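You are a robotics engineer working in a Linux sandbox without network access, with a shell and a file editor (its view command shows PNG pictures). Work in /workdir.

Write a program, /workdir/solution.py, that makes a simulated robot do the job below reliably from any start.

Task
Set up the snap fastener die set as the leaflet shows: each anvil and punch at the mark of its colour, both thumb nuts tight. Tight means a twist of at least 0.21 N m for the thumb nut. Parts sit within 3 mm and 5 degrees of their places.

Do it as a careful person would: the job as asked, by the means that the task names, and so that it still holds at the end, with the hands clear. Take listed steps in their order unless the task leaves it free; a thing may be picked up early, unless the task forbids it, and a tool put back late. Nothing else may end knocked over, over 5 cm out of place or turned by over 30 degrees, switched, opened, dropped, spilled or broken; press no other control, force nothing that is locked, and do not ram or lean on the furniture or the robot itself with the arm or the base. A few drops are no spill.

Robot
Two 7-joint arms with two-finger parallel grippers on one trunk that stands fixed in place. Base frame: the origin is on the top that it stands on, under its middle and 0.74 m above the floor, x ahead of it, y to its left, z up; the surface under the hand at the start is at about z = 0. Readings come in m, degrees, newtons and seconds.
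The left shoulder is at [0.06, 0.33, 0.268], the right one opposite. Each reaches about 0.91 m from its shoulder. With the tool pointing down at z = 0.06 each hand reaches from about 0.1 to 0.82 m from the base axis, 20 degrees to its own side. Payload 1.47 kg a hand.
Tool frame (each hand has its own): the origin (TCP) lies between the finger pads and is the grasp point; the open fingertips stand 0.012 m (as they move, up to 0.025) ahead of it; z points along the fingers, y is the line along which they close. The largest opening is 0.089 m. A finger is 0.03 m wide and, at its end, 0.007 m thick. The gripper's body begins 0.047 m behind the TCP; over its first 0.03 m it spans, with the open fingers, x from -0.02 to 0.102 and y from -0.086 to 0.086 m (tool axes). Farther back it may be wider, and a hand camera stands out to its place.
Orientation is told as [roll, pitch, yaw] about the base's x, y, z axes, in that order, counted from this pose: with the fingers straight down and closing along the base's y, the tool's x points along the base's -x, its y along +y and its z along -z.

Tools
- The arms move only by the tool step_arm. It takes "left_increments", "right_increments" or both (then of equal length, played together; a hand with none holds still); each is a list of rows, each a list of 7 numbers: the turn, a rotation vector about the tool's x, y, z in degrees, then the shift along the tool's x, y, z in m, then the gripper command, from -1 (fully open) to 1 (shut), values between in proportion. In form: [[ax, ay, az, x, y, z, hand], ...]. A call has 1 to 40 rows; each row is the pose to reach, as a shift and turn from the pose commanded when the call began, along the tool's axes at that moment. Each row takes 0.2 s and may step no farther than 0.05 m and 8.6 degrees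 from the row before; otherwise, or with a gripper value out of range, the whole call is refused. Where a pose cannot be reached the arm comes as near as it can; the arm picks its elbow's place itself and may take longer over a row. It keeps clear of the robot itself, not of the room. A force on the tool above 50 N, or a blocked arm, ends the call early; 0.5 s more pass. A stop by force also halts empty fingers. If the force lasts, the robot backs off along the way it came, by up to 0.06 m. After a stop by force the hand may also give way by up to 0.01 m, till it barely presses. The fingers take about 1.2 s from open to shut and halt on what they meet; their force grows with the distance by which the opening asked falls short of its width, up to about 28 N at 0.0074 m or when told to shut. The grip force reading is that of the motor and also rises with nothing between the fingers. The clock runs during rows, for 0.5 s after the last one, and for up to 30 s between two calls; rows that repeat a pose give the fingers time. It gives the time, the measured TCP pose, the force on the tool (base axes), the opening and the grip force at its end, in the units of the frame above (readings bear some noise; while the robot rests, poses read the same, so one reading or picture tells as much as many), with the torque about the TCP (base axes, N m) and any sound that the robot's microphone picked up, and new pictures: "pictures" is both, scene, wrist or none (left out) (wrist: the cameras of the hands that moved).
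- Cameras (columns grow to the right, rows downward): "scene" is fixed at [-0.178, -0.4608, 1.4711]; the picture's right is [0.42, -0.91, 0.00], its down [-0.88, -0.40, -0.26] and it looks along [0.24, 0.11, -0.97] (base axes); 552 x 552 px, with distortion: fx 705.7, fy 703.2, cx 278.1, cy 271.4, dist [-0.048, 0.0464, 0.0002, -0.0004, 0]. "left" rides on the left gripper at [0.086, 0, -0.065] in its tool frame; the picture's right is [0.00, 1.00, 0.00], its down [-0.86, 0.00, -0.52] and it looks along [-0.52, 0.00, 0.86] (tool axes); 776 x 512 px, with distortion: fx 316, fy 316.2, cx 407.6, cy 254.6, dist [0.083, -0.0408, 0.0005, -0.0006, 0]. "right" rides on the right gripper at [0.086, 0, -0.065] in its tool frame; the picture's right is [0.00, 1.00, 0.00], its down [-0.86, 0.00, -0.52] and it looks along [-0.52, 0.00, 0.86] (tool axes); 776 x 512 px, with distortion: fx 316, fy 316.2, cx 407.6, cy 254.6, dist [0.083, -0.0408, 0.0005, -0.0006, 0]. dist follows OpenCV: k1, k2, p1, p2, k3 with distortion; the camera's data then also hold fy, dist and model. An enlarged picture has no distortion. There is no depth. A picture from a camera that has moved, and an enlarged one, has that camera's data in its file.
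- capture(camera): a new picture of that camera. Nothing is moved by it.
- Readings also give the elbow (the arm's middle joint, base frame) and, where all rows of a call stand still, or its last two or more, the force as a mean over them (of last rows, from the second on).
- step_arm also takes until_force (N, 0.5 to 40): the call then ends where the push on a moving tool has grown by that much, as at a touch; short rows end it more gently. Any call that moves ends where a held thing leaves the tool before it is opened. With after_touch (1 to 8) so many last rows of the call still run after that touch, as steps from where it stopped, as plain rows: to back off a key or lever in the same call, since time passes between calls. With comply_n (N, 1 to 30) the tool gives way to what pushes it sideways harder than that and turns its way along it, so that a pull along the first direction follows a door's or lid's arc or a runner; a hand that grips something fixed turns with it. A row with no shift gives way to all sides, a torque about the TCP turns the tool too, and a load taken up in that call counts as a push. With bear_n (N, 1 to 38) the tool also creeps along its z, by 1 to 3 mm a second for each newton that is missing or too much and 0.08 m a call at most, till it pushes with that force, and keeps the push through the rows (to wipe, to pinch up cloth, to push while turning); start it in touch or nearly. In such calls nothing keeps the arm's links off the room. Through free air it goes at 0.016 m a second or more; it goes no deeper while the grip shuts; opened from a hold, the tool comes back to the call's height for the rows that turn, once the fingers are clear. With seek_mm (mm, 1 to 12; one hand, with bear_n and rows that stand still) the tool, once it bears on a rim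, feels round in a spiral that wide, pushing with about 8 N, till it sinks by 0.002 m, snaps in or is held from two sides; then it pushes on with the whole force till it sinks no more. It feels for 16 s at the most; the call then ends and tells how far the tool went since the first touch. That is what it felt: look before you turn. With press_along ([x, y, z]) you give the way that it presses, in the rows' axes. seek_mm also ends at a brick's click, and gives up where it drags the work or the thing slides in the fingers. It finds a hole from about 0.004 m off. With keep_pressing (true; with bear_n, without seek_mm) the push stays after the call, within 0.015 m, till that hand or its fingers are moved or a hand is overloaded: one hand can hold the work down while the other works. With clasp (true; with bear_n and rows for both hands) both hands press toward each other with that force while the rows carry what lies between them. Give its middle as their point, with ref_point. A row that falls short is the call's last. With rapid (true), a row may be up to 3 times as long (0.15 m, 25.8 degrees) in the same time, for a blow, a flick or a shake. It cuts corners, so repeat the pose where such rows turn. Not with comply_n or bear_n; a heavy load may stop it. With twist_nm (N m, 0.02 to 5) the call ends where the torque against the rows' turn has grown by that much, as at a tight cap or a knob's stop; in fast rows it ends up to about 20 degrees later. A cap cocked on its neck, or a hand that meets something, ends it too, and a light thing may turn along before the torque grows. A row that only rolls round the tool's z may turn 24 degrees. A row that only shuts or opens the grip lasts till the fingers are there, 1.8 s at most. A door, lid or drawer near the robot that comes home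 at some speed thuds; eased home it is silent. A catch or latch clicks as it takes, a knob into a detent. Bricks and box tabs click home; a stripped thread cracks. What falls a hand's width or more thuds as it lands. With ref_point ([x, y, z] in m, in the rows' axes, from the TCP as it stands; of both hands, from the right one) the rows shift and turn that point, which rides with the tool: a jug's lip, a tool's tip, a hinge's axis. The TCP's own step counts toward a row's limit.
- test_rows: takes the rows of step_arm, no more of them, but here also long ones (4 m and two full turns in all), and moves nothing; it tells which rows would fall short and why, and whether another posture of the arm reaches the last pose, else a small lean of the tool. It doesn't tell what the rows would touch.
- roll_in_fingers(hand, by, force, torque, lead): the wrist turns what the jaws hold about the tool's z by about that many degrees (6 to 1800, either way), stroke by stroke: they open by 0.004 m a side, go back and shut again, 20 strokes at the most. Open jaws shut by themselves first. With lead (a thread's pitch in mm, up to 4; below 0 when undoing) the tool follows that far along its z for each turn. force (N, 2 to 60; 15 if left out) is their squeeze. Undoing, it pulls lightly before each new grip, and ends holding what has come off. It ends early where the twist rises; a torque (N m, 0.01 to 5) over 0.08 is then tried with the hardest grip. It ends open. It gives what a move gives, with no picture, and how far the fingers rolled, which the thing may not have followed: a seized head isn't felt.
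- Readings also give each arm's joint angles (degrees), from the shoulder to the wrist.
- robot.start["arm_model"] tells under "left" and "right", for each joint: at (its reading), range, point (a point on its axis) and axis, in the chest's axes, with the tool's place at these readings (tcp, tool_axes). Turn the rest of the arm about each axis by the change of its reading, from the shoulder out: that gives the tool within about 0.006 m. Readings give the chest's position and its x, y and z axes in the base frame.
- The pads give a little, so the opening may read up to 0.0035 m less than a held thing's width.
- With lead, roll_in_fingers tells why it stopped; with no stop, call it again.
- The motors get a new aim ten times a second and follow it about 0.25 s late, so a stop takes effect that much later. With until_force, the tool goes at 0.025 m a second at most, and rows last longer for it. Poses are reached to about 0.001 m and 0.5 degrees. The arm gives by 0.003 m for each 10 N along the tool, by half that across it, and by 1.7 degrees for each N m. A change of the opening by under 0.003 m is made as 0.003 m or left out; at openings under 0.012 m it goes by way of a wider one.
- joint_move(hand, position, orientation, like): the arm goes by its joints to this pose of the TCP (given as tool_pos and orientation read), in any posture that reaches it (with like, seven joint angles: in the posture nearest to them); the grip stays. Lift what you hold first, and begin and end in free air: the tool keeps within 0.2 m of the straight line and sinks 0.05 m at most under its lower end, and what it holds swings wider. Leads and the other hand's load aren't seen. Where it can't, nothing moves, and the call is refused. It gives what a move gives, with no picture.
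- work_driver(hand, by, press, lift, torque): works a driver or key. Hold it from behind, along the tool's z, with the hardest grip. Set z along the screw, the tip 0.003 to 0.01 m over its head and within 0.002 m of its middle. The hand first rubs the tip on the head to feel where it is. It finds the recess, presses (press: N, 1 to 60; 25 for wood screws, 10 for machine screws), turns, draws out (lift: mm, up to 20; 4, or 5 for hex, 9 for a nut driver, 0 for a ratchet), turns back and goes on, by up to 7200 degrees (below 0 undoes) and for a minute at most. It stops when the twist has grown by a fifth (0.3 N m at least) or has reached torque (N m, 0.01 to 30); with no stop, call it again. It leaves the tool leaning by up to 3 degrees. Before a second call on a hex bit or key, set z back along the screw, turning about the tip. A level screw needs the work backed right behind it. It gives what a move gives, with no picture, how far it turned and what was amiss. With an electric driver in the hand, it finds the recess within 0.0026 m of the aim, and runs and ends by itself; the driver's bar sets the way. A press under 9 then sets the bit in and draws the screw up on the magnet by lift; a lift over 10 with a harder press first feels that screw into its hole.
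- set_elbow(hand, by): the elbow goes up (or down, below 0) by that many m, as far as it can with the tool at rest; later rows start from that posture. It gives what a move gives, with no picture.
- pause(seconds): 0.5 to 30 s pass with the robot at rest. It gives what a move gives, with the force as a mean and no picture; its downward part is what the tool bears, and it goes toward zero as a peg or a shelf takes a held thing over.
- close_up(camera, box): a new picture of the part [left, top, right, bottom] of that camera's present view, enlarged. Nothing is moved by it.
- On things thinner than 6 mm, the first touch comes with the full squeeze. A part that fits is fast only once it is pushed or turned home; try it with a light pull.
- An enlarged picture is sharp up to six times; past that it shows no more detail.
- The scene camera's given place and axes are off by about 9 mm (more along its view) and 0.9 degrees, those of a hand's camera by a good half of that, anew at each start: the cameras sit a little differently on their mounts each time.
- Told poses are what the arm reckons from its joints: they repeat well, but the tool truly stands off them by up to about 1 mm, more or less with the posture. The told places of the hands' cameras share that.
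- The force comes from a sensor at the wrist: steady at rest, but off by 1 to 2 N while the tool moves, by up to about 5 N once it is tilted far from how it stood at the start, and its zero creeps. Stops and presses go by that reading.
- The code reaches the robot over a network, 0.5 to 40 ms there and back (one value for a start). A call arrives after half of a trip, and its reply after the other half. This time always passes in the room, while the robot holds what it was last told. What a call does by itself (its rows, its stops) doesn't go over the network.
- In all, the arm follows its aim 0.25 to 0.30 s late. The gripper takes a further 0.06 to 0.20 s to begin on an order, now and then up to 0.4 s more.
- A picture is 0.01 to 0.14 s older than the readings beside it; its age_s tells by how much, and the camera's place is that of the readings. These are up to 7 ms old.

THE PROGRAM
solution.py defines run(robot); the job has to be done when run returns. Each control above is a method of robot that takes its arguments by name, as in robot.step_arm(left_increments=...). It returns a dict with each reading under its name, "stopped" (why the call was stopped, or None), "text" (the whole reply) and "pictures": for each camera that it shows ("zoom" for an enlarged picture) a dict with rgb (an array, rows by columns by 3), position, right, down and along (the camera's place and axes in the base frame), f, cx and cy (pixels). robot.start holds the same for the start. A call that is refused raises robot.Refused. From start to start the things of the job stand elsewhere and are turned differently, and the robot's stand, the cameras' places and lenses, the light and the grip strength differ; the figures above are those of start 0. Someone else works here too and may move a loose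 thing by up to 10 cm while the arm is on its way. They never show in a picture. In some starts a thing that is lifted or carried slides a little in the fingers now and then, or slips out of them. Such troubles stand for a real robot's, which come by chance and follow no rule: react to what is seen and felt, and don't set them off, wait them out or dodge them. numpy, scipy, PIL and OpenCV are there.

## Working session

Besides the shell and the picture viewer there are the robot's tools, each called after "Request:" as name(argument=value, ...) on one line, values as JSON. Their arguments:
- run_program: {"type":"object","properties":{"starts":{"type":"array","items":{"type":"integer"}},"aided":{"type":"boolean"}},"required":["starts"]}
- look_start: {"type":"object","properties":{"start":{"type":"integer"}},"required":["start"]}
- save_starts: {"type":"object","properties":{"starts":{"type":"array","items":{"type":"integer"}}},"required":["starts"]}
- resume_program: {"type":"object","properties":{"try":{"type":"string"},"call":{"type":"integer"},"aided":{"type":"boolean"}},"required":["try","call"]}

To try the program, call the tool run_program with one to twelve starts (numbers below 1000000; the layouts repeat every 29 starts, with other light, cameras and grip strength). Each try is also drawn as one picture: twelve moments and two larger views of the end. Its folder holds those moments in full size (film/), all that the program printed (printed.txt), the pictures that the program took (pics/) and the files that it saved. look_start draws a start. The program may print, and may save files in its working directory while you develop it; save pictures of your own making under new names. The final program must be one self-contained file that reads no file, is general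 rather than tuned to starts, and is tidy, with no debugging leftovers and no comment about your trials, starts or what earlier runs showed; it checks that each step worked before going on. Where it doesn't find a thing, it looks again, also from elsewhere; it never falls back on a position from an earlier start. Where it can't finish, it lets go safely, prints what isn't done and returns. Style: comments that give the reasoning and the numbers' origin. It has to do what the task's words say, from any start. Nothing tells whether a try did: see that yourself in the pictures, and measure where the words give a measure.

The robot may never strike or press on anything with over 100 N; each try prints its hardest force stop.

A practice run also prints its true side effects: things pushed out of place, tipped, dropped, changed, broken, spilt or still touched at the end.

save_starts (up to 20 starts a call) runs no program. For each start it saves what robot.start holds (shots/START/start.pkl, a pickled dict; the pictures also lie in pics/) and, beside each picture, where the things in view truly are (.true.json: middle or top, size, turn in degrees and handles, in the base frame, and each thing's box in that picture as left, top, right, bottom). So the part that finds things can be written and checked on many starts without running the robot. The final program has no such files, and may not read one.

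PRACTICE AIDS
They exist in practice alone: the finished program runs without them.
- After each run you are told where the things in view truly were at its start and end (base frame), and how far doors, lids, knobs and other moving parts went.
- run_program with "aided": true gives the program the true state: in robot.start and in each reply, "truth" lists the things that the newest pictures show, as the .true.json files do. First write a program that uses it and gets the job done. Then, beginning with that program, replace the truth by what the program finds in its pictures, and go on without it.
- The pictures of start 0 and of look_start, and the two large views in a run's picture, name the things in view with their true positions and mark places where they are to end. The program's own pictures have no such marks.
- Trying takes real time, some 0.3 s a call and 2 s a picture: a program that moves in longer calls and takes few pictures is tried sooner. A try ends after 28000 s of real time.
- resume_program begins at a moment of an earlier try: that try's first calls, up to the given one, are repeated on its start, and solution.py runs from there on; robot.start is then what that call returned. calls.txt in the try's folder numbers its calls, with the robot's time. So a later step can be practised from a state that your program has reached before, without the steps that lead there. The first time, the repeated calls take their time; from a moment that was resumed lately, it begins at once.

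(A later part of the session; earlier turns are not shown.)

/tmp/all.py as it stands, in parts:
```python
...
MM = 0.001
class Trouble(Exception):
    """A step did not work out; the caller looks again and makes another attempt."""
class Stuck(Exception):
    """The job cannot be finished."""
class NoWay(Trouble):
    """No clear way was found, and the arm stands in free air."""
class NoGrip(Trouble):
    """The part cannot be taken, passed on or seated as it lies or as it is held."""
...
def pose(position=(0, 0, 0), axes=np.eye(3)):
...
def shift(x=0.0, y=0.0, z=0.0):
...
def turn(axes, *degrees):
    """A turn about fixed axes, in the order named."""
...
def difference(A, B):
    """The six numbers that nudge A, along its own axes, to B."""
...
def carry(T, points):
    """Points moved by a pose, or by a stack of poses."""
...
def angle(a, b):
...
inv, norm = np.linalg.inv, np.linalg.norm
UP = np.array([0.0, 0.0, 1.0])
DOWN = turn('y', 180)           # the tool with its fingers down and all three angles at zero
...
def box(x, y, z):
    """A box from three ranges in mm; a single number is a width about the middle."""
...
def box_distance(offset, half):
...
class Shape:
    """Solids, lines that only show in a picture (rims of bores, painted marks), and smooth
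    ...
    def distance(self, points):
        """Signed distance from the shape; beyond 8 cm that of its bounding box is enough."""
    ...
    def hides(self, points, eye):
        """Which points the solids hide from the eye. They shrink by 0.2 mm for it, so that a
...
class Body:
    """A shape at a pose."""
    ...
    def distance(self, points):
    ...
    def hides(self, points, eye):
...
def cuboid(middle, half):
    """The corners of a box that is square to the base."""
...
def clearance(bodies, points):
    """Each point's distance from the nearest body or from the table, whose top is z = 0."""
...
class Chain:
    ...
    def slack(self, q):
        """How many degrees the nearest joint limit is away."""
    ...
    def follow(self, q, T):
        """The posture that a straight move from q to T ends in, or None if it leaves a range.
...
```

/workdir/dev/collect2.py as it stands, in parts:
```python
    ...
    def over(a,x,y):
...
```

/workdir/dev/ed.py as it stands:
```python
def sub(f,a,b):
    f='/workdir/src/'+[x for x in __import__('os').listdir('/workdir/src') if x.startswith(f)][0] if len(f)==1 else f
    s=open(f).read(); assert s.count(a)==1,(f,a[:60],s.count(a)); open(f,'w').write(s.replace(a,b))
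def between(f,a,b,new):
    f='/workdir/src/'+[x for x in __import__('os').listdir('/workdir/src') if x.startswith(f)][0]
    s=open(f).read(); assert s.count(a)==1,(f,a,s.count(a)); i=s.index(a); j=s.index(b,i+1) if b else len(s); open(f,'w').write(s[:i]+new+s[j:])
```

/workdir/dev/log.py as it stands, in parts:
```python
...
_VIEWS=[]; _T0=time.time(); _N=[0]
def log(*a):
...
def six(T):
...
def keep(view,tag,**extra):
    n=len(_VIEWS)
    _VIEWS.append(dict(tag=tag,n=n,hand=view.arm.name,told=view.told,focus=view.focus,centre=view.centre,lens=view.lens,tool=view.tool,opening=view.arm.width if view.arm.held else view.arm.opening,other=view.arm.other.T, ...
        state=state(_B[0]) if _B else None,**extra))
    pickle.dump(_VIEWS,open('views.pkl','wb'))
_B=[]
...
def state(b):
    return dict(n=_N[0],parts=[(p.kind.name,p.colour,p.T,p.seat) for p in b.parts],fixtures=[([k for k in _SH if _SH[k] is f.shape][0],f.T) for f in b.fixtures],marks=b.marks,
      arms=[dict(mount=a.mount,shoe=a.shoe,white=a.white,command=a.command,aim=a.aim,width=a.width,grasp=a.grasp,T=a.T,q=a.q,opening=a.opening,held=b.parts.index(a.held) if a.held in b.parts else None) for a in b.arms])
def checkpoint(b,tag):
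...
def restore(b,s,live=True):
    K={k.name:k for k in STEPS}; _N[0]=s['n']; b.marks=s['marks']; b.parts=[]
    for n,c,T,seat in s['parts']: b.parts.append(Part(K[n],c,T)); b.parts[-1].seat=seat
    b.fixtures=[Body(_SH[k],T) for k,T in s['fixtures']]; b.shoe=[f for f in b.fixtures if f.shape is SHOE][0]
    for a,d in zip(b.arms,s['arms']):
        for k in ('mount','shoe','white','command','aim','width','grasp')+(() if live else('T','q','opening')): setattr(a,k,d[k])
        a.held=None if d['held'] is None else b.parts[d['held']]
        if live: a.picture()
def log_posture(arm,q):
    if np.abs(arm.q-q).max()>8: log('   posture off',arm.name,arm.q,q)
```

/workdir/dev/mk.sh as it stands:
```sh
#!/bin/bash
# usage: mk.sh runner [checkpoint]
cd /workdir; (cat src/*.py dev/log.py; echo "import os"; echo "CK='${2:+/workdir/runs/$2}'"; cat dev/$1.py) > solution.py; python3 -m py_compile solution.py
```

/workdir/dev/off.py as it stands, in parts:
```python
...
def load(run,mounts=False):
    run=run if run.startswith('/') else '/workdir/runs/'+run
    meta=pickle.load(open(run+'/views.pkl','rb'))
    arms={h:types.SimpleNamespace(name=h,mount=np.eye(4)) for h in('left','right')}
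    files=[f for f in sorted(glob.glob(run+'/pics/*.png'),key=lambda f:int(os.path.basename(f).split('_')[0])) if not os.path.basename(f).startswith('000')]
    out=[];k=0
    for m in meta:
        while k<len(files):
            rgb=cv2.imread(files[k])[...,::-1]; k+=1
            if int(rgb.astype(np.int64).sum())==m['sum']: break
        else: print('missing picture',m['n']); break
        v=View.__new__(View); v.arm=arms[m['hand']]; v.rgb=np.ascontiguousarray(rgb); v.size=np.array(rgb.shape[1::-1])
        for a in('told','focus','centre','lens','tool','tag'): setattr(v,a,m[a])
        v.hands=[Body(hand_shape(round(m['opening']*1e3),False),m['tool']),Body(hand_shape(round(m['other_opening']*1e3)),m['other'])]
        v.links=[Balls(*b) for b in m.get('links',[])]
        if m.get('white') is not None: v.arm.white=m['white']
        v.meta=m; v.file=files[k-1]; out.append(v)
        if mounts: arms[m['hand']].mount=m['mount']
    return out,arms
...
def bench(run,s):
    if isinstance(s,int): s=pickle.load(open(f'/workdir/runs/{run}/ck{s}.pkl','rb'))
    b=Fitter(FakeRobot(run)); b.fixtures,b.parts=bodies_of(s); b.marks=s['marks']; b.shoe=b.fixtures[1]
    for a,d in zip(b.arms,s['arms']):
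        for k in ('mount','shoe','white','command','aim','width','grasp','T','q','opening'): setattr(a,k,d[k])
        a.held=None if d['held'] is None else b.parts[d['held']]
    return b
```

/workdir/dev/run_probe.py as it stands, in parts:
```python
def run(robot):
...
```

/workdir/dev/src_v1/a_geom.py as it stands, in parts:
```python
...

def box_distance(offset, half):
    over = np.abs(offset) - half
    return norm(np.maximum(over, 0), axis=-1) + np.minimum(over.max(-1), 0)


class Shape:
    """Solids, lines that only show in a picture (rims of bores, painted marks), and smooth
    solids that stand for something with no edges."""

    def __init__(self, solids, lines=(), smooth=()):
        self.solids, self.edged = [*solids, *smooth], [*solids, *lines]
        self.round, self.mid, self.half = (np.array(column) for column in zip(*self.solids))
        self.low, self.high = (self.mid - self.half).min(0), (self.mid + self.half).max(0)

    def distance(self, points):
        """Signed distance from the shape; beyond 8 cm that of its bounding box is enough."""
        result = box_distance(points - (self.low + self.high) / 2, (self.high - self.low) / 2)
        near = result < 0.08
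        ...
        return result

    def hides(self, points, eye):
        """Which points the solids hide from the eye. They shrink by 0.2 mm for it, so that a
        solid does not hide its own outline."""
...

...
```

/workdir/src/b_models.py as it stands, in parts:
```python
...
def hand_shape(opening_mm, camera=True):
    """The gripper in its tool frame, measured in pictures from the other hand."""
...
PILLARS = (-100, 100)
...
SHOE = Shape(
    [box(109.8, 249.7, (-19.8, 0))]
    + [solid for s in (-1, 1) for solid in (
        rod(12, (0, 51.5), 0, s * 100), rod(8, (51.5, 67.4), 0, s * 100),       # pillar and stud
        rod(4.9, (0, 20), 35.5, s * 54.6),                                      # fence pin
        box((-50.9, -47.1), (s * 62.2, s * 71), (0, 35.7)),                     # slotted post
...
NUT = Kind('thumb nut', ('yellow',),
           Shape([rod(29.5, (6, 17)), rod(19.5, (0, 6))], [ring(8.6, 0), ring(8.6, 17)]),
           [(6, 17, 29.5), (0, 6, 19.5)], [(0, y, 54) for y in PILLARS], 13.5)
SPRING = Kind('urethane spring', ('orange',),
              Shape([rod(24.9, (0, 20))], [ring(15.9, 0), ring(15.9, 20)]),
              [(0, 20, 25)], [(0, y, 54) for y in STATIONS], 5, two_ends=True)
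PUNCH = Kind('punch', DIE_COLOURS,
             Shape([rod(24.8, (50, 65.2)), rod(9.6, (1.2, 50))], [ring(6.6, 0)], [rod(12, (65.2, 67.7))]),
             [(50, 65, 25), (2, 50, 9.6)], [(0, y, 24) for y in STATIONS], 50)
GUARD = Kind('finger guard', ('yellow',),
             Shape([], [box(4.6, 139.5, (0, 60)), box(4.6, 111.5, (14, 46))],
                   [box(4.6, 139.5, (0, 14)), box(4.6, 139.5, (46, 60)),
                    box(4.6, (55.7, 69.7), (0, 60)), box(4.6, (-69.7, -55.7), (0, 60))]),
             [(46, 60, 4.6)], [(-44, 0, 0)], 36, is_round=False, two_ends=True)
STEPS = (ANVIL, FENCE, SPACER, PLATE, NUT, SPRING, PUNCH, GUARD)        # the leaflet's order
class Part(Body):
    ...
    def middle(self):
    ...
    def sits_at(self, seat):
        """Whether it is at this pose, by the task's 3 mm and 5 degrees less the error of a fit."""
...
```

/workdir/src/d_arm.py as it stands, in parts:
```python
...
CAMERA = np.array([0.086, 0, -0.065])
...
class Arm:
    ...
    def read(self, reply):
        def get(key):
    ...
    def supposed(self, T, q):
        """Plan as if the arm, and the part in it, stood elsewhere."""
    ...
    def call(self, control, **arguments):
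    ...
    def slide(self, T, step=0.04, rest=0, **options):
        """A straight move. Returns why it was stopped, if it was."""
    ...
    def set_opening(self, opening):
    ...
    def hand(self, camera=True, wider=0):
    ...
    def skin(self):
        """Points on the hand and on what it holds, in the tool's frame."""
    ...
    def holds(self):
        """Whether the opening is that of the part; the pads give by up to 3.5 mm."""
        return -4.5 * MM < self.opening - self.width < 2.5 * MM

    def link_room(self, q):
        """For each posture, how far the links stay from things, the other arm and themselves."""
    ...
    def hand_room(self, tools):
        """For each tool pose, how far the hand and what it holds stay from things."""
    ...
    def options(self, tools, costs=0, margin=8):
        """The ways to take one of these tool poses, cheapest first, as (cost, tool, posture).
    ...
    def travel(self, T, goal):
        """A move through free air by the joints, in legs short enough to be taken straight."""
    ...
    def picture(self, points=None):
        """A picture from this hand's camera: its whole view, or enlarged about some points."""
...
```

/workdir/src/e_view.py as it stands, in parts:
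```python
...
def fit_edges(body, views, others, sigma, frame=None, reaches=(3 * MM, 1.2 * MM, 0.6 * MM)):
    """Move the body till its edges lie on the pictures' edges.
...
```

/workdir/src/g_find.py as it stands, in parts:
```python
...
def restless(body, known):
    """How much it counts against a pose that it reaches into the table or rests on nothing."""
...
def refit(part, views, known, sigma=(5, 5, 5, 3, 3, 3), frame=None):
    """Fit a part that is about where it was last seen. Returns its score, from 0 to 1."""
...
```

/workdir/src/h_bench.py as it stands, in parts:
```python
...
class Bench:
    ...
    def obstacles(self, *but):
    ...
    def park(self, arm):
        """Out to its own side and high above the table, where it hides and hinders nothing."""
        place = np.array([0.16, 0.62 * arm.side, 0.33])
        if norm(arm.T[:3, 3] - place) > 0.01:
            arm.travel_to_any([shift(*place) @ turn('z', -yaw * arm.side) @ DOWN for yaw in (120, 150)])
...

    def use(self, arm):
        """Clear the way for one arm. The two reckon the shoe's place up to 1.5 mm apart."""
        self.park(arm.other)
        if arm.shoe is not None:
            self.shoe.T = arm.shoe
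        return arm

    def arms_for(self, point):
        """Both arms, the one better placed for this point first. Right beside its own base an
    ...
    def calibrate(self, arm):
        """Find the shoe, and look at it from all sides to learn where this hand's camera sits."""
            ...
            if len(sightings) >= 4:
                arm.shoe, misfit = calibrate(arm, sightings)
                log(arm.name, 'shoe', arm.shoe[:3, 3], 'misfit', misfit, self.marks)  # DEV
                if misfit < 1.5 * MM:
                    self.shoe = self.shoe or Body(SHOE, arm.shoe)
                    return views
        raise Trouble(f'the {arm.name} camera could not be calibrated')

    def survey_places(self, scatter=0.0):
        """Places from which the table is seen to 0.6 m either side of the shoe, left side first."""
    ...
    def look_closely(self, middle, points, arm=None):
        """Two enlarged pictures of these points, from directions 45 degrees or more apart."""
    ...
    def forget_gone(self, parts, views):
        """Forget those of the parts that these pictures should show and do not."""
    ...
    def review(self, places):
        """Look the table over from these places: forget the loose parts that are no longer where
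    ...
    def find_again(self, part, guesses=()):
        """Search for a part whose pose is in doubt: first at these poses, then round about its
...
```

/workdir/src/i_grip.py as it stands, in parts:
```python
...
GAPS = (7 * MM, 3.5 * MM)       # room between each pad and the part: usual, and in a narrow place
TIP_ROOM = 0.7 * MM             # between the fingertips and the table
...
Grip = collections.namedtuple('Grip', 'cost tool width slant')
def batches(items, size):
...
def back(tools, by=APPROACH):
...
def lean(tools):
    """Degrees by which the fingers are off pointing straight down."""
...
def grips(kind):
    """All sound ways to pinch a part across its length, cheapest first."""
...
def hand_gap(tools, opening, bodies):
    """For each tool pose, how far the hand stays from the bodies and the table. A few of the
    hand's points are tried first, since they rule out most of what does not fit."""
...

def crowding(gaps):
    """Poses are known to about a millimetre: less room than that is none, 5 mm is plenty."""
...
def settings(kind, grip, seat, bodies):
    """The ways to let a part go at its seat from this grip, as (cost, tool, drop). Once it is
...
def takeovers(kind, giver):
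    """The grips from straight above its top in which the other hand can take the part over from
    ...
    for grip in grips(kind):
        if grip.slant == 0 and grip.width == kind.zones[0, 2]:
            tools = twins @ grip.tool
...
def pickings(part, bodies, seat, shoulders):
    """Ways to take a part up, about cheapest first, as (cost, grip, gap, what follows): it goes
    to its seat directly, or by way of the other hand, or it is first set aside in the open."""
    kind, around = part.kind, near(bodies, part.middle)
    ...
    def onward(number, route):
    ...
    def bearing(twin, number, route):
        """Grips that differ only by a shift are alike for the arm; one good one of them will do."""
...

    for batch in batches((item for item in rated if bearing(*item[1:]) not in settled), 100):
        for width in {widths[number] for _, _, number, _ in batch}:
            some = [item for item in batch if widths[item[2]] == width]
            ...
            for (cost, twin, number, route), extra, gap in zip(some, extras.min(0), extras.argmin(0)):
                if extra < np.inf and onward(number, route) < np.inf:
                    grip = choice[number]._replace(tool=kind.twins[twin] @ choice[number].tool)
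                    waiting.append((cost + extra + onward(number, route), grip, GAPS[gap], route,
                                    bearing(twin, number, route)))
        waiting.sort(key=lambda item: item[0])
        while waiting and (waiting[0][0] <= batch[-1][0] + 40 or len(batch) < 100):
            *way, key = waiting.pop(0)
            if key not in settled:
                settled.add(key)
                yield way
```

```bash
cd /workdir/dev && python3 - <<'E'
from ed import *
sub('i','''    for batch in batches((item for item in rated if bearing(*item[1:]) not in settled), 100):
''','''    for batch in itertools.chain(batches((item for item in rated if bearing(*item[1:]) not in settled), 100), [[]]):
''')
sub('i','''(waiting[0][0] <= batch[-1][0] + 40 or len(batch) < 100)''','''(not batch or waiting[0][0] <= batch[-1][0] + 40)''')
sub('d','''        return -4.5 * MM < self.opening - self.width < 2.5 * MM''','''        return max(self.width - 4.5 * MM, MM) < self.opening < self.width + 2.5 * MM''')
sub('b','''[(0, y, 54) for y in PILLARS], 13.5)''','''[(0, y, 61) for y in PILLARS], 6.5)
THREAD = 7 * MM                 # from where a nut first rests on its stud down to the plate''')
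sub('h','''            self.shoe.T = arm.shoe
        return arm
''','''            self.place_shoe(arm.shoe)
        return arm

    def place_shoe(self, T):
        change = T @ inv(self.shoe.T)
        for body in [self.shoe, *(part for part in self.parts if part.seat is not None)]:
            body.T = change @ body.T
''')
sub('h','''                    self.shoe = self.shoe or Body(SHOE, arm.shoe)
                    return views
''','''                    arm.shoe, self.shoe = shoe, self.shoe or Body(SHOE, shoe)
                    return views
''')
sub('h','''                arm.shoe, misfit = calibrate(arm, sightings)
                log(arm.name, 'shoe', arm.shoe[:3, 3]''','''                shoe, misfit = calibrate(arm, sightings)
                log(arm.name, 'shoe', shoe[:3, 3]''')
sub('h','''        self.park(arm.other)
''','''        self.park(arm.other)
''')
sub('h','''        place = np.array([0.16, 0.62 * arm.side, 0.33])
''','''        place = np.array([0.16, 0.62 * arm.side, 0.33])
''')
E
cat > ../src/j_work.py <<'E'


# ---------------------------------------------------------------------------------------------
# Handling: take up, pass on, set aside, seat.
# ---------------------------------------------------------------------------------------------

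TOUCH = 6                       # N; a moving tool's force reading is off by up to 2 N
LIFT = 0.07                     # clears a punch of its rack, and the guard of its holder
TWIST = 0.32                    # N m; half as much again as "tight", for the sensor's sake


def held_grip(arm):
    return Grip(0, inv(arm.grasp), arm.width, lean(inv(arm.grasp)))


class Handler(Bench):
    def courses(self, arm, ways):
        """Of these ways, those that the arm can follow to their end, cheapest first and each
        with a posture to begin in. A way is (cost, tool poses one after another, anything)."""
        by_start = {way[1][0].tobytes(): way for way in ways[::-1]}
        for _, T, q in arm.options([way[1][0] for way in ways], [way[0] for way in ways])[:40]:
            way, postures = by_start[T.tobytes()], [q]
            for stop in way[1][1:]:
                if postures[-1] is not None:
                    postures.append(arm.chain.follow(postures[-1], stop))
            if (postures[-1] is not None and arm.chain.slack(np.array(postures)).min() > 6
                    and arm.link_room(postures).min() > 5 * MM):
                yield way, q

    def reach(self, arm, ways):
        """Go to the start of the best way. Returns that way, or None if there is none."""
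        for way, q in itertools.islice(self.courses(arm, ways), 0, 18, 3):
            with contextlib.suppress(NoWay):
                arm.travel(way[1][0], q)
                return way
        return None

    def approach(self, part, offers):
        """Bring the better placed hand before one of the grips on offer, each given as (cost,
        grip, gap, anything). Returns the arm and the offer, or None."""
        known, ways = self.obstacles(part), []
        for offer in offers:
            cost, grip, gap, _ = offer
            tool = part.T @ grip.tool
            hidden = np.any([body.hides(part.points, carry(back(tool), CAMERA)) for body in known], 0).mean()
            if hand_gap(back(tool)[None], grip.width + 2 * gap, known)[0] > 5 * MM:
                ways.append((cost + 80 * hidden, [back(tool), tool, shift(z=LIFT) @ tool], offer))
        for arm in self.arms_for(part.middle) if ways else []:
            with arm.other.supposed(*arm.other.parked):
                feasible = next(self.courses(arm, ways), None)
            if feasible:
                self.use(arm).set_opening(feasible[0][2][1].width + 2 * GAPS[0])
                if way := self.reach(arm, ways):
                    log('pick', part, arm.name, way[2][3], 'cost', round(way[0]), 'slant', way[2][1].slant, 'width', round(way[2][1].width / MM), 'gap', way[2][2], 'lean', round(float(lean(way[1][1]))))  # DEV
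                    return arm, way[2]
        return None

    def grasp(self, arm, part, grip, gap, sigma=(1, 1, 1.5, 2, 2, 0.6)):
        """From a little way back: look at the part once more, go in, and shut the fingers."""
        arm.set_opening(grip.width + 2 * gap)
        before, known = part.T, self.obstacles(part)
        score = refit(part, [arm.picture(part.points)], known, sigma)
        moved = part.middle - carry(before, part.kind.middle)
        log('  hover', part, 'score', round(float(score), 2), 'moved', moved / MM, 'turned', np.degrees(difference(before, part.T)[:3]))  # DEV
        if score < 0.45 or norm(moved) > 5 * MM:
            part.T = before
            raise Trouble('it is not where it was')
        tool = shift(*moved) @ before @ grip.tool if part.kind.is_round else part.T @ grip.tool
        tips = carry(tool, hand_shape(round(grip.width / MM)).skin)[:, 2].min()
        tool = shift(z=max(TIP_ROOM - tips, 0)) @ tool
        arm.slide(back(tool, 0.045))
        if arm.slide(tool, until_force=TOUCH) and norm(arm.T[:3, 3] - tool[:3, 3]) > 2 * MM:
            raise Trouble('a finger met something on its way')
        arm.set_opening(0)
        arm.width = grip.width
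        if not arm.holds():
            raise Trouble('the fingers missed it')
        arm.held, arm.grasp = part, inv(grip.tool)

    def pick(self, part, seat, variety):
        """Take a part up from where it lies, for this seat or, with none, to set it aside. With
        variety, chance has a say, so that a grip that has failed is not simply tried again.
        Returns the arm and what is to follow."""
        shoulders = np.array([arm.chain.shoulder for arm in self.arms])
        for batch in itertools.islice(batches(pickings(part, self.obstacles(part), seat, shoulders), 16), 15):
            offers = [(cost + self.chance.uniform(0, variety), *rest) for cost, *rest in batch]
            if found := self.approach(part, offers):
                arm, (_, grip, gap, route) = found
                self.grasp(arm, part, grip, gap)
                self.carry_on(arm, shift(z=LIFT) @ arm.aim, step=0.015)
                return arm, route
        raise NoGrip('there is no way to grip it')

    def carry_on(self, arm, T, **options):
        """A straight move with a part in the fingers."""
        arm.slide(T, **options)
        if not arm.holds():
            raise Trouble('it has slipped out')

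    def sight_held(self, arm, looker=None, more=np.zeros((0, 3))):
        """See how the part sits in the fingers. Between the pads it can only have slid along
        them and turned about the line of closing; the other hand's camera, though, is off by up
        to 2 mm in any direction. Returns the picture."""
        part = arm.held
        view = (looker or arm).picture(np.r_[part.points, more])
        pinch, known, start = arm.T @ shift(z=0.015), self.obstacles(), part.T
        sigma = (1, 2, 1, 2, 2, 2) if looker else (0.3, 1.5, 0.3, 1, 0.4, 2.5)

        def attempt(x, z, degrees):
            part.T = pinch @ shift(x * MM, 0, z * MM) @ turn('y', degrees) @ inv(pinch) @ start
            return refit(part, [view], known, sigma, pinch), part.T

        score, T = first = attempt(0, 0, 0)
        if score < 0.62:        # a far-off pose has to fit clearly better to be believed
            far = max((attempt(*guess) for guess in itertools.product(
                (-5, 0, 5), (-5, 0, 5, 10), range(-24, 25, 8))), key=lambda fit: fit[0])
            score, T = far if far[0] > score + 0.2 else first
            log('  far', round(float(far[0]), 2), six(inv(pinch) @ far[1] @ inv(start) @ pinch))  # DEV
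        log('  held', part, 'score', round(float(first[0]), 2), round(float(score), 2), 'change', six(inv(pinch) @ T @ inv(start) @ pinch))  # DEV
        part.T = T if score > 0.4 else start
        if score <= 0.4:
            raise NoGrip('it is not to be made out in the fingers')
        arm.grasp = inv(arm.T) @ T
        return view

    def let_go(self, arm, gap=GAPS[1]):
        arm.set_opening(max(arm.width + 2 * gap, 0.013))
        arm.held = None
        arm.slide(back(arm.aim, 0.02), step=0.01)
        arm.slide(back(arm.aim, 0.035))

    def set_aside(self, arm):
        """Lay the part down the way it is held, where there is room all round it."""
        part, known, ways = self.use(arm).held, self.obstacles(), []
        points = carry(arm.T, arm.skin())
        for x, y in itertools.product(np.arange(0.12, 0.44, 0.03), np.arange(-0.5, 0.51, 0.03)):
            move = shift(x - part.middle[0], y - part.middle[1], -points[:, 2].min())
            room = min(min(body.distance(carry(move, part.points[::3])).min(),
                           body.distance(carry(move, points[::11])).min() + 0.02) for body in known)
            cramped = 0.24 - norm((x, y) - arm.chain.shoulder[:2])
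            cost = 300 * norm((x, y) - part.middle[:2]) + 6000 * max(0.07 - room, 0) + 3000 * max(cramped, 0)
            ways += [(cost, [shift(z=LIFT) @ move @ arm.T, move @ arm.T], None)] if room > 0.03 else []
        if not (way := self.reach(arm, sorted(ways, key=lambda way: way[0])[:40])):
            raise Trouble('there is no free place for it')
        self.carry_on(arm, shift(z=0.02) @ way[1][1])
        self.carry_on(arm, shift(z=-2 * MM) @ way[1][1], until_force=4)
        self.let_go(arm, GAPS[0])

    def meetings(self, giver, grip):
        """Poses for the giving hand, best first, in which the other can come to this grip: each
        hand from its own side, and rather from above than from below."""
        found = []
        for tilt, heading, roll in itertools.product(range(30, 91, 15), range(-60, 61, 30), range(0, 360, 30)):
            tool = turn('zxz', roll, -giver.side * tilt, heading) @ DOWN
            other = tool @ giver.grasp @ grip.tool
            if lean(other) < 97 and other[1, 2] * giver.side > 0.3:
                steepest = max(lean(other), tilt)
                # A level hand needs more height, for its camera and its wrist.
                heights = (0.13, 0.19) if steepest < 70 else (0.19, 0.26)
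                found += [(1.5 * steepest + 0.7 * abs(heading) + 300 * z + 200 * abs(y - 0.3 * giver.T[1, 3]),
                           shift(x, y, z) @ tool)
                          for x, y, z in itertools.product((0.24, 0.34), (-0.12, 0, 0.12), heights)]
        return sorted(found, key=lambda meeting: meeting[0])

    def hand_over(self, giver):
        """Pass the part to the other hand, which takes it from above its top."""
        taker, part, known = giver.other, giver.held, self.obstacles()
        self.sight_held(giver)
        holder = Body(giver.hand(), inv(giver.grasp))
        takers = sorted((grip._replace(cost=grip.cost + 150 * holder.hides(
            part.shape.skin, carry(back(grip.tool), CAMERA)).mean())
            for grip in takeovers(part.kind, held_grip(giver))), key=lambda grip: grip.cost)[:8]
        if not takers:
            raise NoGrip('the other hand cannot get at it')
        taker.set_opening(takers[0].width + 2 * GAPS[0])
        for batch in batches(self.meetings(giver, takers[0])[:360], 24):
            costs, tools = (np.array(column) for column in zip(*batch))
            clear = giver.hand_room(tools) > 0.03
            for _, T, q in giver.options(tools[clear], costs[clear])[:60:10]:
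                with giver.supposed(T, q):
                    ways = [(grip.cost, [back(part.T @ grip.tool), part.T @ grip.tool], grip) for grip in takers
                            if hand_gap(back(part.T @ grip.tool)[None], taker.opening, known)[0] > 0.03]
                    feasible = ways and next(self.courses(taker, ways), None)
                if not feasible or giver.chain.follow(q, back(T)) is None:
                    continue
                with contextlib.suppress(NoWay):
                    giver.travel(T, q)
                    if way := self.reach(taker, ways):
                        self.sight_held(giver, taker)
                        log('handover', part, 'at', T[:3, 3], 'leans', lean(T), lean(way[1][1]), 'cost', way[0])  # DEV
                        self.grasp(taker, part, way[2], GAPS[0], np.full(6, 1.5))
                        self.let_go(giver)
                        return self.use(taker)
        raise NoGrip('there is no place where the hands can pass it')

    def lower(self, arm, number, twin, drop):
        """From above the seat: line the part up with it by sight, then lower it by feel till it
        is this far from home. Returns whether it got there."""
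        part, kind = arm.held, arm.held.kind

        def goal(height):
            return shift(z=height) @ self.shoe.T @ kind.seats[number] @ twin @ inv(arm.grasp)

        def height():
            return (arm.T - goal(0))[2, 3]

        self.carry_on(arm, goal(kind.entry + 0.02))
        self.carry_on(arm, goal(kind.entry + 6 * MM), until_force=TOUCH)
        # One picture of both the part and the shoe cancels what the arm is off in this posture.
        seat = carry(self.shoe.T, kind.seats[number][:3, 3])
        view = self.sight_held(arm, more=cuboid(seat + kind.entry * UP, (0.03, 0.03, 0.005)))
        T, share = fit_edges(self.shoe, [view], [part, *self.obstacles(self.shoe)],
                             (0, 0, 0.05, 0.7, 0.7, 0.3), pose(seat), (1.5 * MM, 0.8 * MM, 0.5 * MM))
        log('  shoe', round(float(share), 2), six(inv(self.shoe.T) @ T))  # DEV
        if share > 0.5:
            self.place_shoe(T)
        self.carry_on(arm, goal(kind.entry + 3 * MM), rest=1)
        self.carry_on(arm, goal(drop or -MM), until_force=TOUCH, step=0.004)
        log('  down: height', round(height() / MM, 1), 'drop', round(drop / MM, 1), 'off', (arm.T - goal(0))[:2, 3] / MM, 'force', arm.force, arm.torque)  # DEV
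        if height() > drop + 1.5 * MM:          # it bears on a rim
            self.carry_on(arm, arm.aim, rest=2, bear_n=12, seek_mm=3,
                          press_along=(-UP @ arm.aim[:3, :3]).tolist())
            log('  seek: height', round(height() / MM, 1), 'off', (arm.T - goal(0))[:2, 3] / MM, 'force', arm.force, arm.torque)  # DEV
        if height() < max(drop + 2 * MM, 0.4 * kind.entry):
            return True
        self.carry_on(arm, shift(z=kind.entry + 0.03 - height()) @ arm.aim, step=0.01)
        return False

    def insert(self, arm, number):
        """Put the held part onto its seat and let go of it."""
        part, kind = arm.held, arm.held.kind
        for variety in (0, 60, 120):
            seat, planned = self.shoe.T @ kind.seats[number], arm.grasp
            ways = [(cost + self.chance.uniform(0, variety),
                     [shift(z=kind.entry + 0.03) @ tool, tool, back(shift(z=drop) @ tool, 0.055)], drop)
                    for cost, tool, drop in settings(kind, held_grip(arm), seat, self.obstacles())[:30]]
            if not (way := ways and self.reach(arm, ways)):
                break
            log('insert', part, arm.name, 'cost', round(way[0]), 'drop', round(way[2] / MM, 1), 'lean', round(float(lean(way[1][1]))))  # DEV
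            self.sight_held(arm)
            # If it has slid in the fingers, the hand's room at the seat has to be checked anew.
            slid = norm(carry(arm.grasp, part.shape.skin) - carry(planned, part.shape.skin), axis=1).max()
            if slid < 4 * MM and self.lower(arm, number, inv(seat) @ way[1][1] @ planned, way[2]):
                self.let_go(arm)
                return
        raise NoGrip('it cannot be seated from this grip')

    def confirm(self, arm, part, seat):
        """Whether the hand that has just let go of the part sees it at this pose."""
        part.T = seat
        score = refit(part, [arm.picture(part.points)], self.obstacles(part), (1, 1, 1, 1, 1, 1.5))
        log('  seated', part, round(float(score), 2), six(inv(seat) @ part.T), part.sits_at(seat))  # DEV
        return score > 0.55 and part.sits_at(seat)

    def tighten(self, nut):
        """Run a nut down its stud, with the tool upright on its axis, till the twist is reached."""
        grip = next(grip for grip in grips(NUT) if grip.slant == 0 and abs(grip.tool[1, 3]) < MM)
        offers = [(0, grip._replace(tool=twin @ grip.tool), GAPS[0], None) for twin in NUT.spins]
        if not (found := self.approach(nut, offers)):
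            raise NoWay('no hand can get above it')
        arm, (_, grip, gap, _) = found
        self.grasp(arm, nut, grip, gap, (0, 0, 0, 1, 1, 1.5))
        # The studs are M8, of 1.25 mm pitch. The whole way takes about four calls.
        for _ in range(8):
            stopped = arm.call('roll_in_fingers', hand=arm.name, by=1800, force=15, torque=TWIST,
                               lead=1.25)['stopped']
            arm.aim = arm.T
            log('  roll', stopped, (nut.T - self.shoe.T @ NUT.seats[nut.seat])[:3, 3] / MM)  # DEV
            if stopped:
                break
        self.let_go(arm, gap)
        home = shift(z=-THREAD) @ self.shoe.T @ NUT.seats[nut.seat]
        if not self.confirm(arm, nut, home):
            nut.T = shift(z=THREAD / 2) @ home
            raise Trouble('it has not gone down to the plate')
        nut.T = home
        if 'torque asked' not in (stopped or ''):
            raise Trouble('it has not come tight')

    def withdraw(self, arm):
        """Get a hand back into free air after something has gone wrong."""
        if arm.held and (not arm.holds() or arm.held.seat is not None):
            arm.held = None
        if not arm.held and arm.command > 0.99:
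            arm.set_opening(max(arm.width + 2 * GAPS[1], 0.013))
        for _ in range(4):
            if arm.hand_room(arm.T[None])[0] > 0.02:
                break
            arm.slide(shift(z=0.03) @ arm.aim if arm.held else back(arm.aim, 0.03), until_force=20)

    def free_hands(self):
        """Draw the hands back, an empty one first, and put down what they hold."""
        for _ in range(4):
            with contextlib.suppress(Trouble):
                for arm in sorted(self.arms, key=lambda arm: bool(arm.held and arm.holds())):
                    self.withdraw(arm)
                    if arm.held:
                        self.set_aside(arm)
                return
        raise Stuck('the hands cannot be freed')
E
cat > ../src/k_job.py <<'E'


# ---------------------------------------------------------------------------------------------
# The job, in the leaflet's order.
# ---------------------------------------------------------------------------------------------

class Fitter(Handler):
    def __init__(self, robot):
        super().__init__(robot)
        self.tight = set()          # the numbers of the nuts that have reached their twist
        self.failures = []          # the places where a part's handling has begun and gone wrong

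    def colour_for(self, kind, number):
        return self.marks[number] if len(kind.colours) > 1 else kind.colours[0]

    def seated(self, kind, number):
        return next((part for part in self.parts if part.kind is kind and part.seat == number), None)

    def due(self):
        """The seats that are not done, as (kind, number)."""
        return [(kind, number) for kind in STEPS for number in range(len(kind.seats))
                if not self.seated(kind, number) or kind is NUT and number not in self.tight]

    def note_seated(self):
        """Count each part as seated that has been seen at a seat which is due for it."""
        for (kind, number), part in itertools.product(self.due(), self.parts):
            seat = self.shoe.T @ kind.seats[number]
            if (part.kind is kind and part.seat is None and part.colour == self.colour_for(kind, number)
                    and part.sits_at(seat)):
                part.T, part.seat = seat, number

    def inspect(self):
        """Look the set over. Only what lies loose on top of it can have been knocked off."""
        if exposed := [part for part in self.parts if part.seat is not None and part.kind in (SPRING, PUNCH, GUARD)]:
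            points = np.vstack([part.points for part in exposed])
            with contextlib.suppress(Trouble):
                self.forget_gone(exposed, self.look_closely(points.mean(0), points))

    def setbacks(self, part):
        return sum(norm(part.middle - place) < 0.01 for place in self.failures)

    def choose(self, kind, number):
        """The part to take for this seat. If none is known, the table is searched for one."""
        colour = self.colour_for(kind, number)
        for scatter in (0, 0.05, 0.08, 0.1):
            if parts := [part for part in self.parts
                         if part.kind is kind and part.colour == colour and part.seat is None]:
                return min(parts, key=lambda part: self.setbacks(part) + norm(part.middle - self.shoe.T[:3, 3]))
            self.review(self.survey_places(scatter))
        raise Stuck(f'the {colour} {kind.name} is nowhere to be seen')

    def install(self, kind, number):
        """One attempt to get a part onto this seat. What has fallen onto the shoe goes first."""
        part, seat = self.choose(kind, number), self.shoe.T @ kind.seats[number]
        strays = [other for other in self.parts if other.seat is None and other is not part and box_distance(
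            carry(inv(self.shoe.T), other.middle) - 0.05 * UP, (0.06, 0.13, 0.05)) < 0]
        part, start = (strays or [part])[0], (strays or [part])[0].middle
        try:
            arm, route = self.pick(part, None if strays else seat, 100 * self.setbacks(part))
            if route == 'aside':
                self.set_aside(arm)
            else:
                arm = self.hand_over(arm) if route == 'handover' else arm
                self.insert(arm, number)
                if self.confirm(arm, part, self.shoe.T @ kind.seats[number]):
                    return
        except Trouble as trouble:
            print(f'The {part}: {trouble}.')
            log('TROUBLE', part, trouble, traceback.format_exc().split('\n')[-5].strip())  # DEV
            checkpoint(self, 'trouble')  # DEV
            self.failures.append(start)
            self.free_hands()
            self.inspect()
        # It is where it was let go, or somewhere on its way down to the seat, or it has fallen.
        above = norm((part.T - seat)[:2, 3]) < 0.02 and not strays
        guesses = [part.T] + [shift(z=z) @ seat for z in np.arange(0, kind.entry, 8 * MM) if above]
        self.find_again(part, [T for T in guesses if restless(Body(part.shape, T), self.obstacles(part)) < 0.3])

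    def assemble(self):
        attempts = collections.Counter()
        while due := self.due():
            # Within a step the order is free, and one part may be in the way of another.
            kind, number = min((seat for seat in due if seat[0] is due[0][0]), key=attempts.__getitem__)
            attempts[kind, number] += 1
            if attempts[kind, number] > 8:
                raise Stuck(f'the {kind.name} will not go to its place')
            checkpoint(self, f'{kind.name} {number}')  # DEV
            if nut := self.seated(kind, number):
                try:
                    self.tighten(nut)
                    self.tight.add(number)
                except Trouble as trouble:
                    print(f'The {nut}: {trouble}.')
                    log('TROUBLE', nut, trouble)  # DEV
                    self.free_hands()
            else:
                self.install(kind, number)
                self.note_seated()
            if not self.due():
                self.inspect()
E
python3 - <<'E'
import re
s=open('/workdir/dev/log.py').read()
s=s.replace("marks=b.marks,","marks=b.marks,tight=set(b.tight),failures=list(b.failures),")
s=s.replace("b.marks=s['marks']; b.parts=[]","b.marks=s['marks']; b.parts=[]; b.tight=set(s.get('tight',())); b.failures=list(s.get('failures',()))")
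s=s.replace("opening=a.opening,held","opening=a.opening,parked=a.parked,held")
s=s.replace("for k in ('mount','shoe','white','command','aim','width','grasp')+(() if live else('T','q','opening')): setattr(a,k,d[k])","for k in ('mount','shoe','white','command','aim','width','grasp','parked')+(() if live else('T','q','opening')):\n            if k in d: setattr(a,k,d[k])")
s=s.replace("        if live: a.picture()\n","        if live: a.picture()\n")
open('/workdir/dev/log.py','w').write(s)
s=open('/workdir/dev/off.py').read()
s=s.replace("'grasp','T','q','opening'): setattr(a,k,d[k])","'grasp','T','q','opening','parked'):\n            if k in d: setattr(a,k,d[k])")
s=s.replace("meta=pickle.load(open(run+'/views.pkl','rb'))","meta=[]\n    with open(run+'/views.pkl','rb') as fh:\n        while fh.peek(1): meta+=pickle.load(fh)")
s=s.replace("hand_shape(round(m['opening']*1e3),False)","hand_shape(round(m['opening']*1e3)-4*m.get('held',0),False)").replace("hand_shape(round(m['other_opening']*1e3))","hand_shape(round(m['other_opening']*1e3)-4*m.get('other_held',0))")
open('/workdir/dev/off.py','w').write(s)
s=open('/workdir/dev/log.py').read()
s=s.replace("    pickle.dump(_VIEWS,open('views.pkl','wb'))","    with open('views.pkl','ab') as fh: pickle.dump(_VIEWS[-1:],fh)")
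s=s.replace("other=view.arm.other.T,","held=bool(view.arm.held),other_held=bool(view.arm.other.held),other=view.arm.other.T,")
open('/workdir/dev/log.py','w').write(s)
E
cat > t14.py <<'E'
from off import *
b=bench('013_start9',121); F,P=b.fixtures,b.parts
for k in STEPS:
    t=time.time(); g=grips(k); print(k.name,len(g),round(time.time()-t,1),[(round(x.cost),x.slant,(x.tool[:3,3]*1e3).round(1).tolist()) for x in g if x.slant==0][:3],collections.Counter((x.slant,round(x.width*1e3)) for x in g if not k.is_round))
sh=np.array([a.chain.shoulder for a in b.arms])
for p in P:
    t=time.time(); seat=F[1].T@p.kind.seats[0]
    L=list(itertools.islice(pickings(p,F+[q for q in P if q is not p],seat,sh),16))
    print(p,p.middle,round(float(angle(p.T[:3,2],UP))),round(time.time()-t,1),[(round(c),g.slant,round(g.width*1e3),round(float(lean(p.T@g.tool))),gap*1e3,r[0]) for c,g,gap,r in L[:16:5]])
E
python3 t14.py
```

```text
anvil 4048 0.9 [(14, 0, [0.0, 0.0, 36.5]), (15, 0, [0.0, 0.0, 35.0]), (16, 0, [0.0, 0.0, 33.5])] Counter()
cloth fence 2218 0.1 [(17, 0, [0.0, 0.0, 22.5]), (17, 0, [0.0, 0.0, 24.0]), (17, 0, [0.0, 0.0, 25.5])] Counter({(90, 16): 1109, (10, 16): 330, (20, 16): 324, (30, 16): 302, (0, 16): 153})
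pillar spacer 6932 0.4 [(28, 0, [0.0, 0.0, 49.5]), (28, 0, [0.0, 0.0, 48.0]), (28, 0, [0.0, 0.0, 46.5])] Counter()
guide plate 2145 0.1 [(14, 0, [0.0, 0.0, 22.3]), (15, 0, [0.0, 0.0, 23.8]), (16, 0, [0.0, 0.0, 20.8])] Counter({(170, 36): 316, (10, 36): 316, (160, 36): 310, (20, 36): 310, (150, 36): 298, (30, 36): 298, (0, 36): 153, (180, 36): 144})
thumb nut 3737 0.8 [(12, 0, [0.0, 0.0, 30.2]), (12, 0, [0.0, 0.0, 28.7]), (14, 0, [0.0, 0.0, 27.2])] Counter()
urethane spring 4866 0.3 [(18, 0, [0.0, 0.0, 28.9]), (18, 0, [0.0, 0.0, 27.4]), (18, 0, [0.0, 0.0, 25.9])] Counter()
punch 7643 1.5 [(15, 0, [0.0, 0.0, 74.9]), (15, 0, [0.0, 0.0, 73.4]), (16, 0, [0.0, 0.0, 71.9])] Counter()
finger guard 2107 0.1 [(15, 0, [0.0, 0.0, 68.6]), (16, 0, [0.0, 0.0, 70.1]), (16, 0, [0.0, 0.0, 67.1])] Counter({(90, 60): 1018, (10, 5): 322, (20, 5): 312, (30, 5): 302, (0, 5): 153})
yellow finger guard [0.42 0.24 0.06] 0 4.4 [(15, 0, 5, 0, 7.0, 'd'), (62, 10, 5, 10, 7.0, 'd'), (159, 30, 5, 30, 7.0, 'd'), (291, 0, 5, 0, 7.0, 'h')]
white guide plate [ 0.38 -0.29  0.01] 0 12.5 [(40, 0, 36, 0, 7.0, 'd'), (110, 10, 36, 10, 7.0, 'd'), (252, 30, 36, 30, 7.0, 'd'), (560, 0, 36, 0, 7.0, 'a')]
white cloth fence [0.47 0.15 0.01] 0 4.5 [(52, 0, 16, 0, 7.0, 'd'), (108, 10, 16, 10, 7.0, 'd'), (224, 30, 16, 30, 7.0, 'd'), (379, 0, 16, 0, 7.0, 'h')]
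green anvil [0.28 0.27 0.01] 90 63.8 [(529, 90, 22, 0, 7.0, 'a'), (549, 80, 22, 10, 7.0, 'a'), (629, 90, 22, 15, 7.0, 'a'), (695, 80, 22, 18, 7.0, 'a')]
blue punch [0.37 0.18 0.01] 80 2.0 [(600, 90, 68, 0, 7.0, 'a'), (644, 90, 68, 0, 7.0, 'a')]
green punch [0.33 0.16 0.06] 0 0.9 [(15, 0, 25, 0, 7.0, 'd'), (15, 0, 25, 0, 7.0, 'd'), (15, 0, 25, 0, 7.0, 'd'), (15, 0, 25, 0, 7.0, 'd')]
red anvil [0.14 0.07 0.02] 0 1.6 [(60, 0, 22, 0, 7.0, 'd'), (60, 0, 22, 0, 7.0, 'd'), (60, 0, 22, 0, 7.0, 'd'), (60, 0, 22, 0, 7.0, 'd')]
blue anvil [0.31 0.05 0.02] 0 3.0 [(60, 0, 22, 0, 7.0, 'd'), (60, 0, 22, 0, 7.0, 'd'), (60, 0, 22, 0, 7.0, 'd'), (66, 0, 22, 0, 7.0, 'd')]
red punch [0.45 0.02 0.01] 81 72.8 [(203, 60, 25, 21, 7.0, 'd'), (322, 60, 10, 21, 7.0, 'd'), (367, 80, 10, 1, 7.0, 'h'), (423, 80, 10, 15, 7.0, 'h')]
black pillar spacer [ 0.45 -0.08  0.02] 0 1.0 [(28, 0, 22, 0, 7.0, 'd'), (28, 0, 22, 0, 7.0, 'd'), (28, 0, 22, 0, 7.0, 'd'), (28, 0, 22, 0, 7.0, 'd')]
black pillar spacer [ 0.18 -0.29  0.02] 0 6.1 [(101, 10, 22, 10, 7.0, 'd'), (107, 10, 22, 10, 7.0, 'd'), (118, 20, 22, 20, 7.0, 'd'), (118, 20, 22, 20, 7.0, 'd')]
orange urethane spring [ 0.55 -0.34  0.01] 0 0.5 [(18, 0, 25, 0, 7.0, 'd'), (18, 0, 25, 0, 7.0, 'd'), (18, 0, 25, 0, 7.0, 'd'), (35, 0, 25, 0, 7.0, 'd')]
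orange urethane spring [ 0.25 -0.38  0.01] 0 0.7 [(18, 0, 25, 0, 7.0, 'd'), (18, 0, 25, 0, 7.0, 'd'), (18, 0, 25, 0, 7.0, 'd'), (18, 0, 25, 0, 7.0, 'd')]
orange urethane spring [ 0.14 -0.41  0.01] 0 1.5 [(117, 20, 25, 20, 7.0, 'd'), (117, 20, 25, 20, 7.0, 'd'), (117, 20, 25, 20, 7.0, 'd'), (138, 20, 25, 20, 7.0, 'd')]
yellow thumb nut [ 0.2  -0.43  0.01] 0 0.7 [(57, 10, 30, 10, 7.0, 'd'), (57, 10, 30, 10, 7.0, 'd'), (57, 10, 30, 10, 7.0, 'd'), (57, 10, 30, 10, 7.0, 'd')]
```

```bash
cd /workdir/dev && cat > t26.py <<'E'
from off import *
import cProfile,pstats
b=bench('013_start9',121); F,P=b.fixtures,b.parts
sh=np.array([a.chain.shoulder for a in b.arms]); print(len(hand_shape(22).skin))
p=P[8]; grips(p.kind); seat=F[1].T@p.kind.seats[0]
cProfile.run("L=list(itertools.islice(pickings(p,F+[q for q in P if q is not p],seat,sh),6))","/tmp/prof")
pstats.Stats('/tmp/prof').sort_stats('cumtime').print_stats(14)
E
python3 t26.py | cut -c1-150
```

```text
1976
Sat Jan  2 06:23:08 2027    /tmp/prof

         6770914 function calls in 29.106 seconds

   Ordered by: cumulative time
   List reduced from 167 to 14 due to restriction <14>

   ncalls  tottime  percall  cumtime  percall filename:lineno(function)
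        1    0.000    0.000   29.106   29.106 {built-in method builtins.exec}
        1    0.002    0.002   29.106   29.106 <string>:1(<module>)
        7    0.031    0.004   29.104    4.158 /tmp/all.py:1519(pickings)
    14523    0.156    0.000   28.637    0.002 /tmp/all.py:1454(hand_gap)
    43569    0.028    0.000   28.069    0.001 /tmp/all.py:227(clearance)
    43569    0.103    0.000   28.041    0.001 {built-in method _functools.reduce}
      153    0.001    0.000   27.989    0.183 /tmp/all.py:1545(onward)
   132375    0.033    0.000   27.938    0.000 /tmp/all.py:229(<genexpr>)
    89373    0.096    0.000   27.931    0.000 /tmp/all.py:202(distance)
    89373    4.483    0.000   26.445    0.000 /tmp/all.py:128(distance)
      127    0.212    0.002   25.562    0.201 /tmp/all.py:1488(takeovers)
   178746    2.364    0.000   20.442    0.000 /tmp/all.py:114(box_distance)
   595061   18.173    0.000   18.173    0.000 {method 'reduce' of 'numpy.ufunc' objects}
   178936    0.054    0.000   12.142    0.000 {method 'max' of 'numpy.ndarray' objects}
```

```bash
cd /workdir/dev && python3 - <<'E'
from ed import *
between('a','''def box_distance(''','''class Shape:''','''def beyond(x, y, z):
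    """Signed distance from a box, given how far a point lies beyond its faces along each axis."""
    outside = np.sqrt(np.maximum(x, 0) ** 2 + np.maximum(y, 0) ** 2 + np.maximum(z, 0) ** 2)
    return outside + np.minimum(np.maximum(np.maximum(x, y), z), 0)


''')
between('a','''        result = box_distance(points - (self.low''','''    def hides(self, points, eye):
        """Which''','''        xyz = np.ascontiguousarray(points.reshape(-1, 3).T, np.float32)
        low, high, mid, half = (np.float32(a.T[..., None]) for a in (self.low, self.high, self.mid, self.half))
        result = beyond(*np.maximum(low - xyz, xyz - high))
        near = result < 0.08
        x, y, z = np.abs(xyz[:, None, near] - mid)
        x[self.round], y[self.round] = np.hypot(x[self.round], y[self.round]), 0
        result[near] = beyond(x - half[0], y - half[1], z - half[2]).min(0)
        return result.reshape(points.shape[:-1])

''')
sub('k','''        strays = [other for other in self.parts if other.seat is None and other is not part and box_distance(
            carry(inv(self.shoe.T), other.middle) - 0.05 * UP, (0.06, 0.13, 0.05)) < 0]
''','''        over_shoe = Body(Shape([box(120, 260, (0, 100))]), self.shoe.T)
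        strays = [other for other in self.parts
                  if other.seat is None and other is not part and over_shoe.distance(other.middle) < 0]
''')
between('i','''    """For each tool pose, how far the hand stays from the bodies and the table. A few''','''def crowding(''','''    """For each tool pose, how far the hand stays from the bodies and the table. The fingertips
    and a few other points are tried first, since they rule out most of what does not fit."""
    skin = hand_shape(round(opening / MM)).skin
    gaps = np.ones(len(tools))
    for points in (skin[skin[:, 2] > skin[:, 2].max() - MM][::2], skin[::19], skin):
        if (left := gaps > 0).any():
            gaps[left] = clearance(bodies, carry(tools[left], points)).min(-1)
    return gaps


''')
sub('i','''        if grip.slant == 0 and grip.width == kind.zones[0, 2]:''','''        if grip.slant == 0 and grip.width == kind.zones[0, 2] and not (kind.is_round and grip.tool[1, 3]):''')
sub('i','''    """Ways to take a part up, about cheapest first, as (cost, grip, gap, what follows): it goes
    to its seat directly, or by way of the other hand, or it is first set aside in the open."""''','''    """Ways to take a part up, as (cost, grip, gap, what follows): it goes to its seat directly,
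    or by way of the other hand, or it is first set aside in the open. They come in lists of
    about equal cost, the cheapest first."""''')
between('i','''        waiting.sort(key=lambda item: item[0])''',None,'''        waiting.sort(key=lambda item: item[0])
        while waiting and (not batch or waiting[0][0] + 30 <= batch[-1][0]):
            alike = {}
            for *way, key in waiting:
                if way[0] < waiting[0][0] + 70 and len(alike) < 24:
                    alike.setdefault(key, way)
            settled.update(alike)
            waiting = [item for item in waiting if item[-1] not in settled]
            yield list(alike.values())
''')
sub('i','''                if extra < np.inf and onward(number, route) < np.inf:
''','''                if extra < np.inf and onward(number, route) < np.inf and bearing(twin, number, route) not in settled:
''')
sub('j','''itertools.islice(batches(pickings(part, self.obstacles(part), seat, shoulders), 16), 15)''','''itertools.islice(pickings(part, self.obstacles(part), seat, shoulders), 15)''')
s=open('t14.py').read()
s=s.replace("L=list(itertools.islice(pickings(p,F+[q for q in P if q is not p],seat,sh),16))","L=next(pickings(p,F+[q for q in P if q is not p],seat,sh),[])").replace("round(time.time()-t,1),[(round(c)","round(time.time()-t,1),len(L),[(round(c)").replace("L[:16:5]","L[::8]")
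open('t14.py','w').write(s)
E
grep -n "distance(.*\[None\])" ../src/*.py; python3 t14.py | tail -16
```

```text
../src/h_bench.py:127:            screens = [body for body in self.obstacles() if body.distance(middle[None]) > 3 * MM]
../src/i_grip.py:100:    return [body for body in bodies if body.distance(point[None]) < reach]
finger guard 2107 0.1 [(15, 0, [0.0, 0.0, 68.6]), (16, 0, [0.0, 0.0, 70.1]), (16, 0, [0.0, 0.0, 67.1])] Counter({(90, 60): 1018, (10, 5): 322, (20, 5): 312, (30, 5): 302, (0, 5): 153})
yellow finger guard [0.42 0.24 0.06] 0 0.3 2 [(15, 0, 5, 0, 7.0, 'd')]
white guide plate [ 0.38 -0.29  0.01] 0 0.3 2 [(40, 0, 36, 0, 7.0, 'd')]
white cloth fence [0.47 0.15 0.01] 0 0.3 6 [(52, 0, 16, 0, 7.0, 'd')]
green anvil [0.28 0.27 0.01] 90 3.0 6 [(529, 90, 22, 0, 7.0, 'a')]
blue punch [0.37 0.18 0.01] 80 0.5 4 [(600, 90, 68, 0, 7.0, 'a')]
green punch [0.33 0.16 0.06] 0 1.1 24 [(15, 0, 25, 0, 7.0, 'd'), (15, 0, 25, 0, 7.0, 'd'), (15, 0, 25, 0, 7.0, 'd')]
red anvil [0.14 0.07 0.02] 0 3.9 21 [(60, 0, 22, 0, 7.0, 'd'), (60, 0, 22, 0, 7.0, 'd'), (60, 0, 22, 0, 7.0, 'd')]
blue anvil [0.31 0.05 0.02] 0 6.2 22 [(60, 0, 22, 0, 7.0, 'd'), (60, 0, 22, 0, 7.0, 'd'), (72, 0, 22, 0, 7.0, 'd')]
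red punch [0.45 0.02 0.01] 81 0.6 2 [(203, 60, 25, 21, 7.0, 'd')]
black pillar spacer [ 0.45 -0.08  0.02] 0 1.7 24 [(28, 0, 22, 0, 7.0, 'd'), (28, 0, 22, 0, 7.0, 'd'), (28, 0, 22, 0, 7.0, 'd')]
black pillar spacer [ 0.18 -0.29  0.02] 0 3.5 24 [(101, 10, 22, 10, 7.0, 'd'), (118, 20, 22, 20, 7.0, 'd'), (118, 20, 22, 20, 7.0, 'd')]
orange urethane spring [ 0.55 -0.34  0.01] 0 0.3 19 [(18, 0, 25, 0, 7.0, 'd'), (18, 0, 25, 0, 7.0, 'd'), (35, 0, 25, 0, 7.0, 'd')]
orange urethane spring [ 0.25 -0.38  0.01] 0 0.4 24 [(18, 0, 25, 0, 7.0, 'd'), (18, 0, 25, 0, 7.0, 'd'), (18, 0, 25, 0, 7.0, 'd')]
orange urethane spring [ 0.14 -0.41  0.01] 0 0.3 24 [(117, 20, 25, 20, 7.0, 'd'), (117, 20, 25, 20, 7.0, 'd'), (141, 10, 25, 10, 7.0, 'd')]
yellow thumb nut [ 0.2  -0.43  0.01] 0 0.8 24 [(57, 10, 30, 10, 7.0, 'd'), (57, 10, 30, 10, 7.0, 'd'), (57, 10, 30, 10, 7.0, 'd')]
```

```bash
cd /workdir && dev/mk.sh run_work
```

```text
(no output)
```

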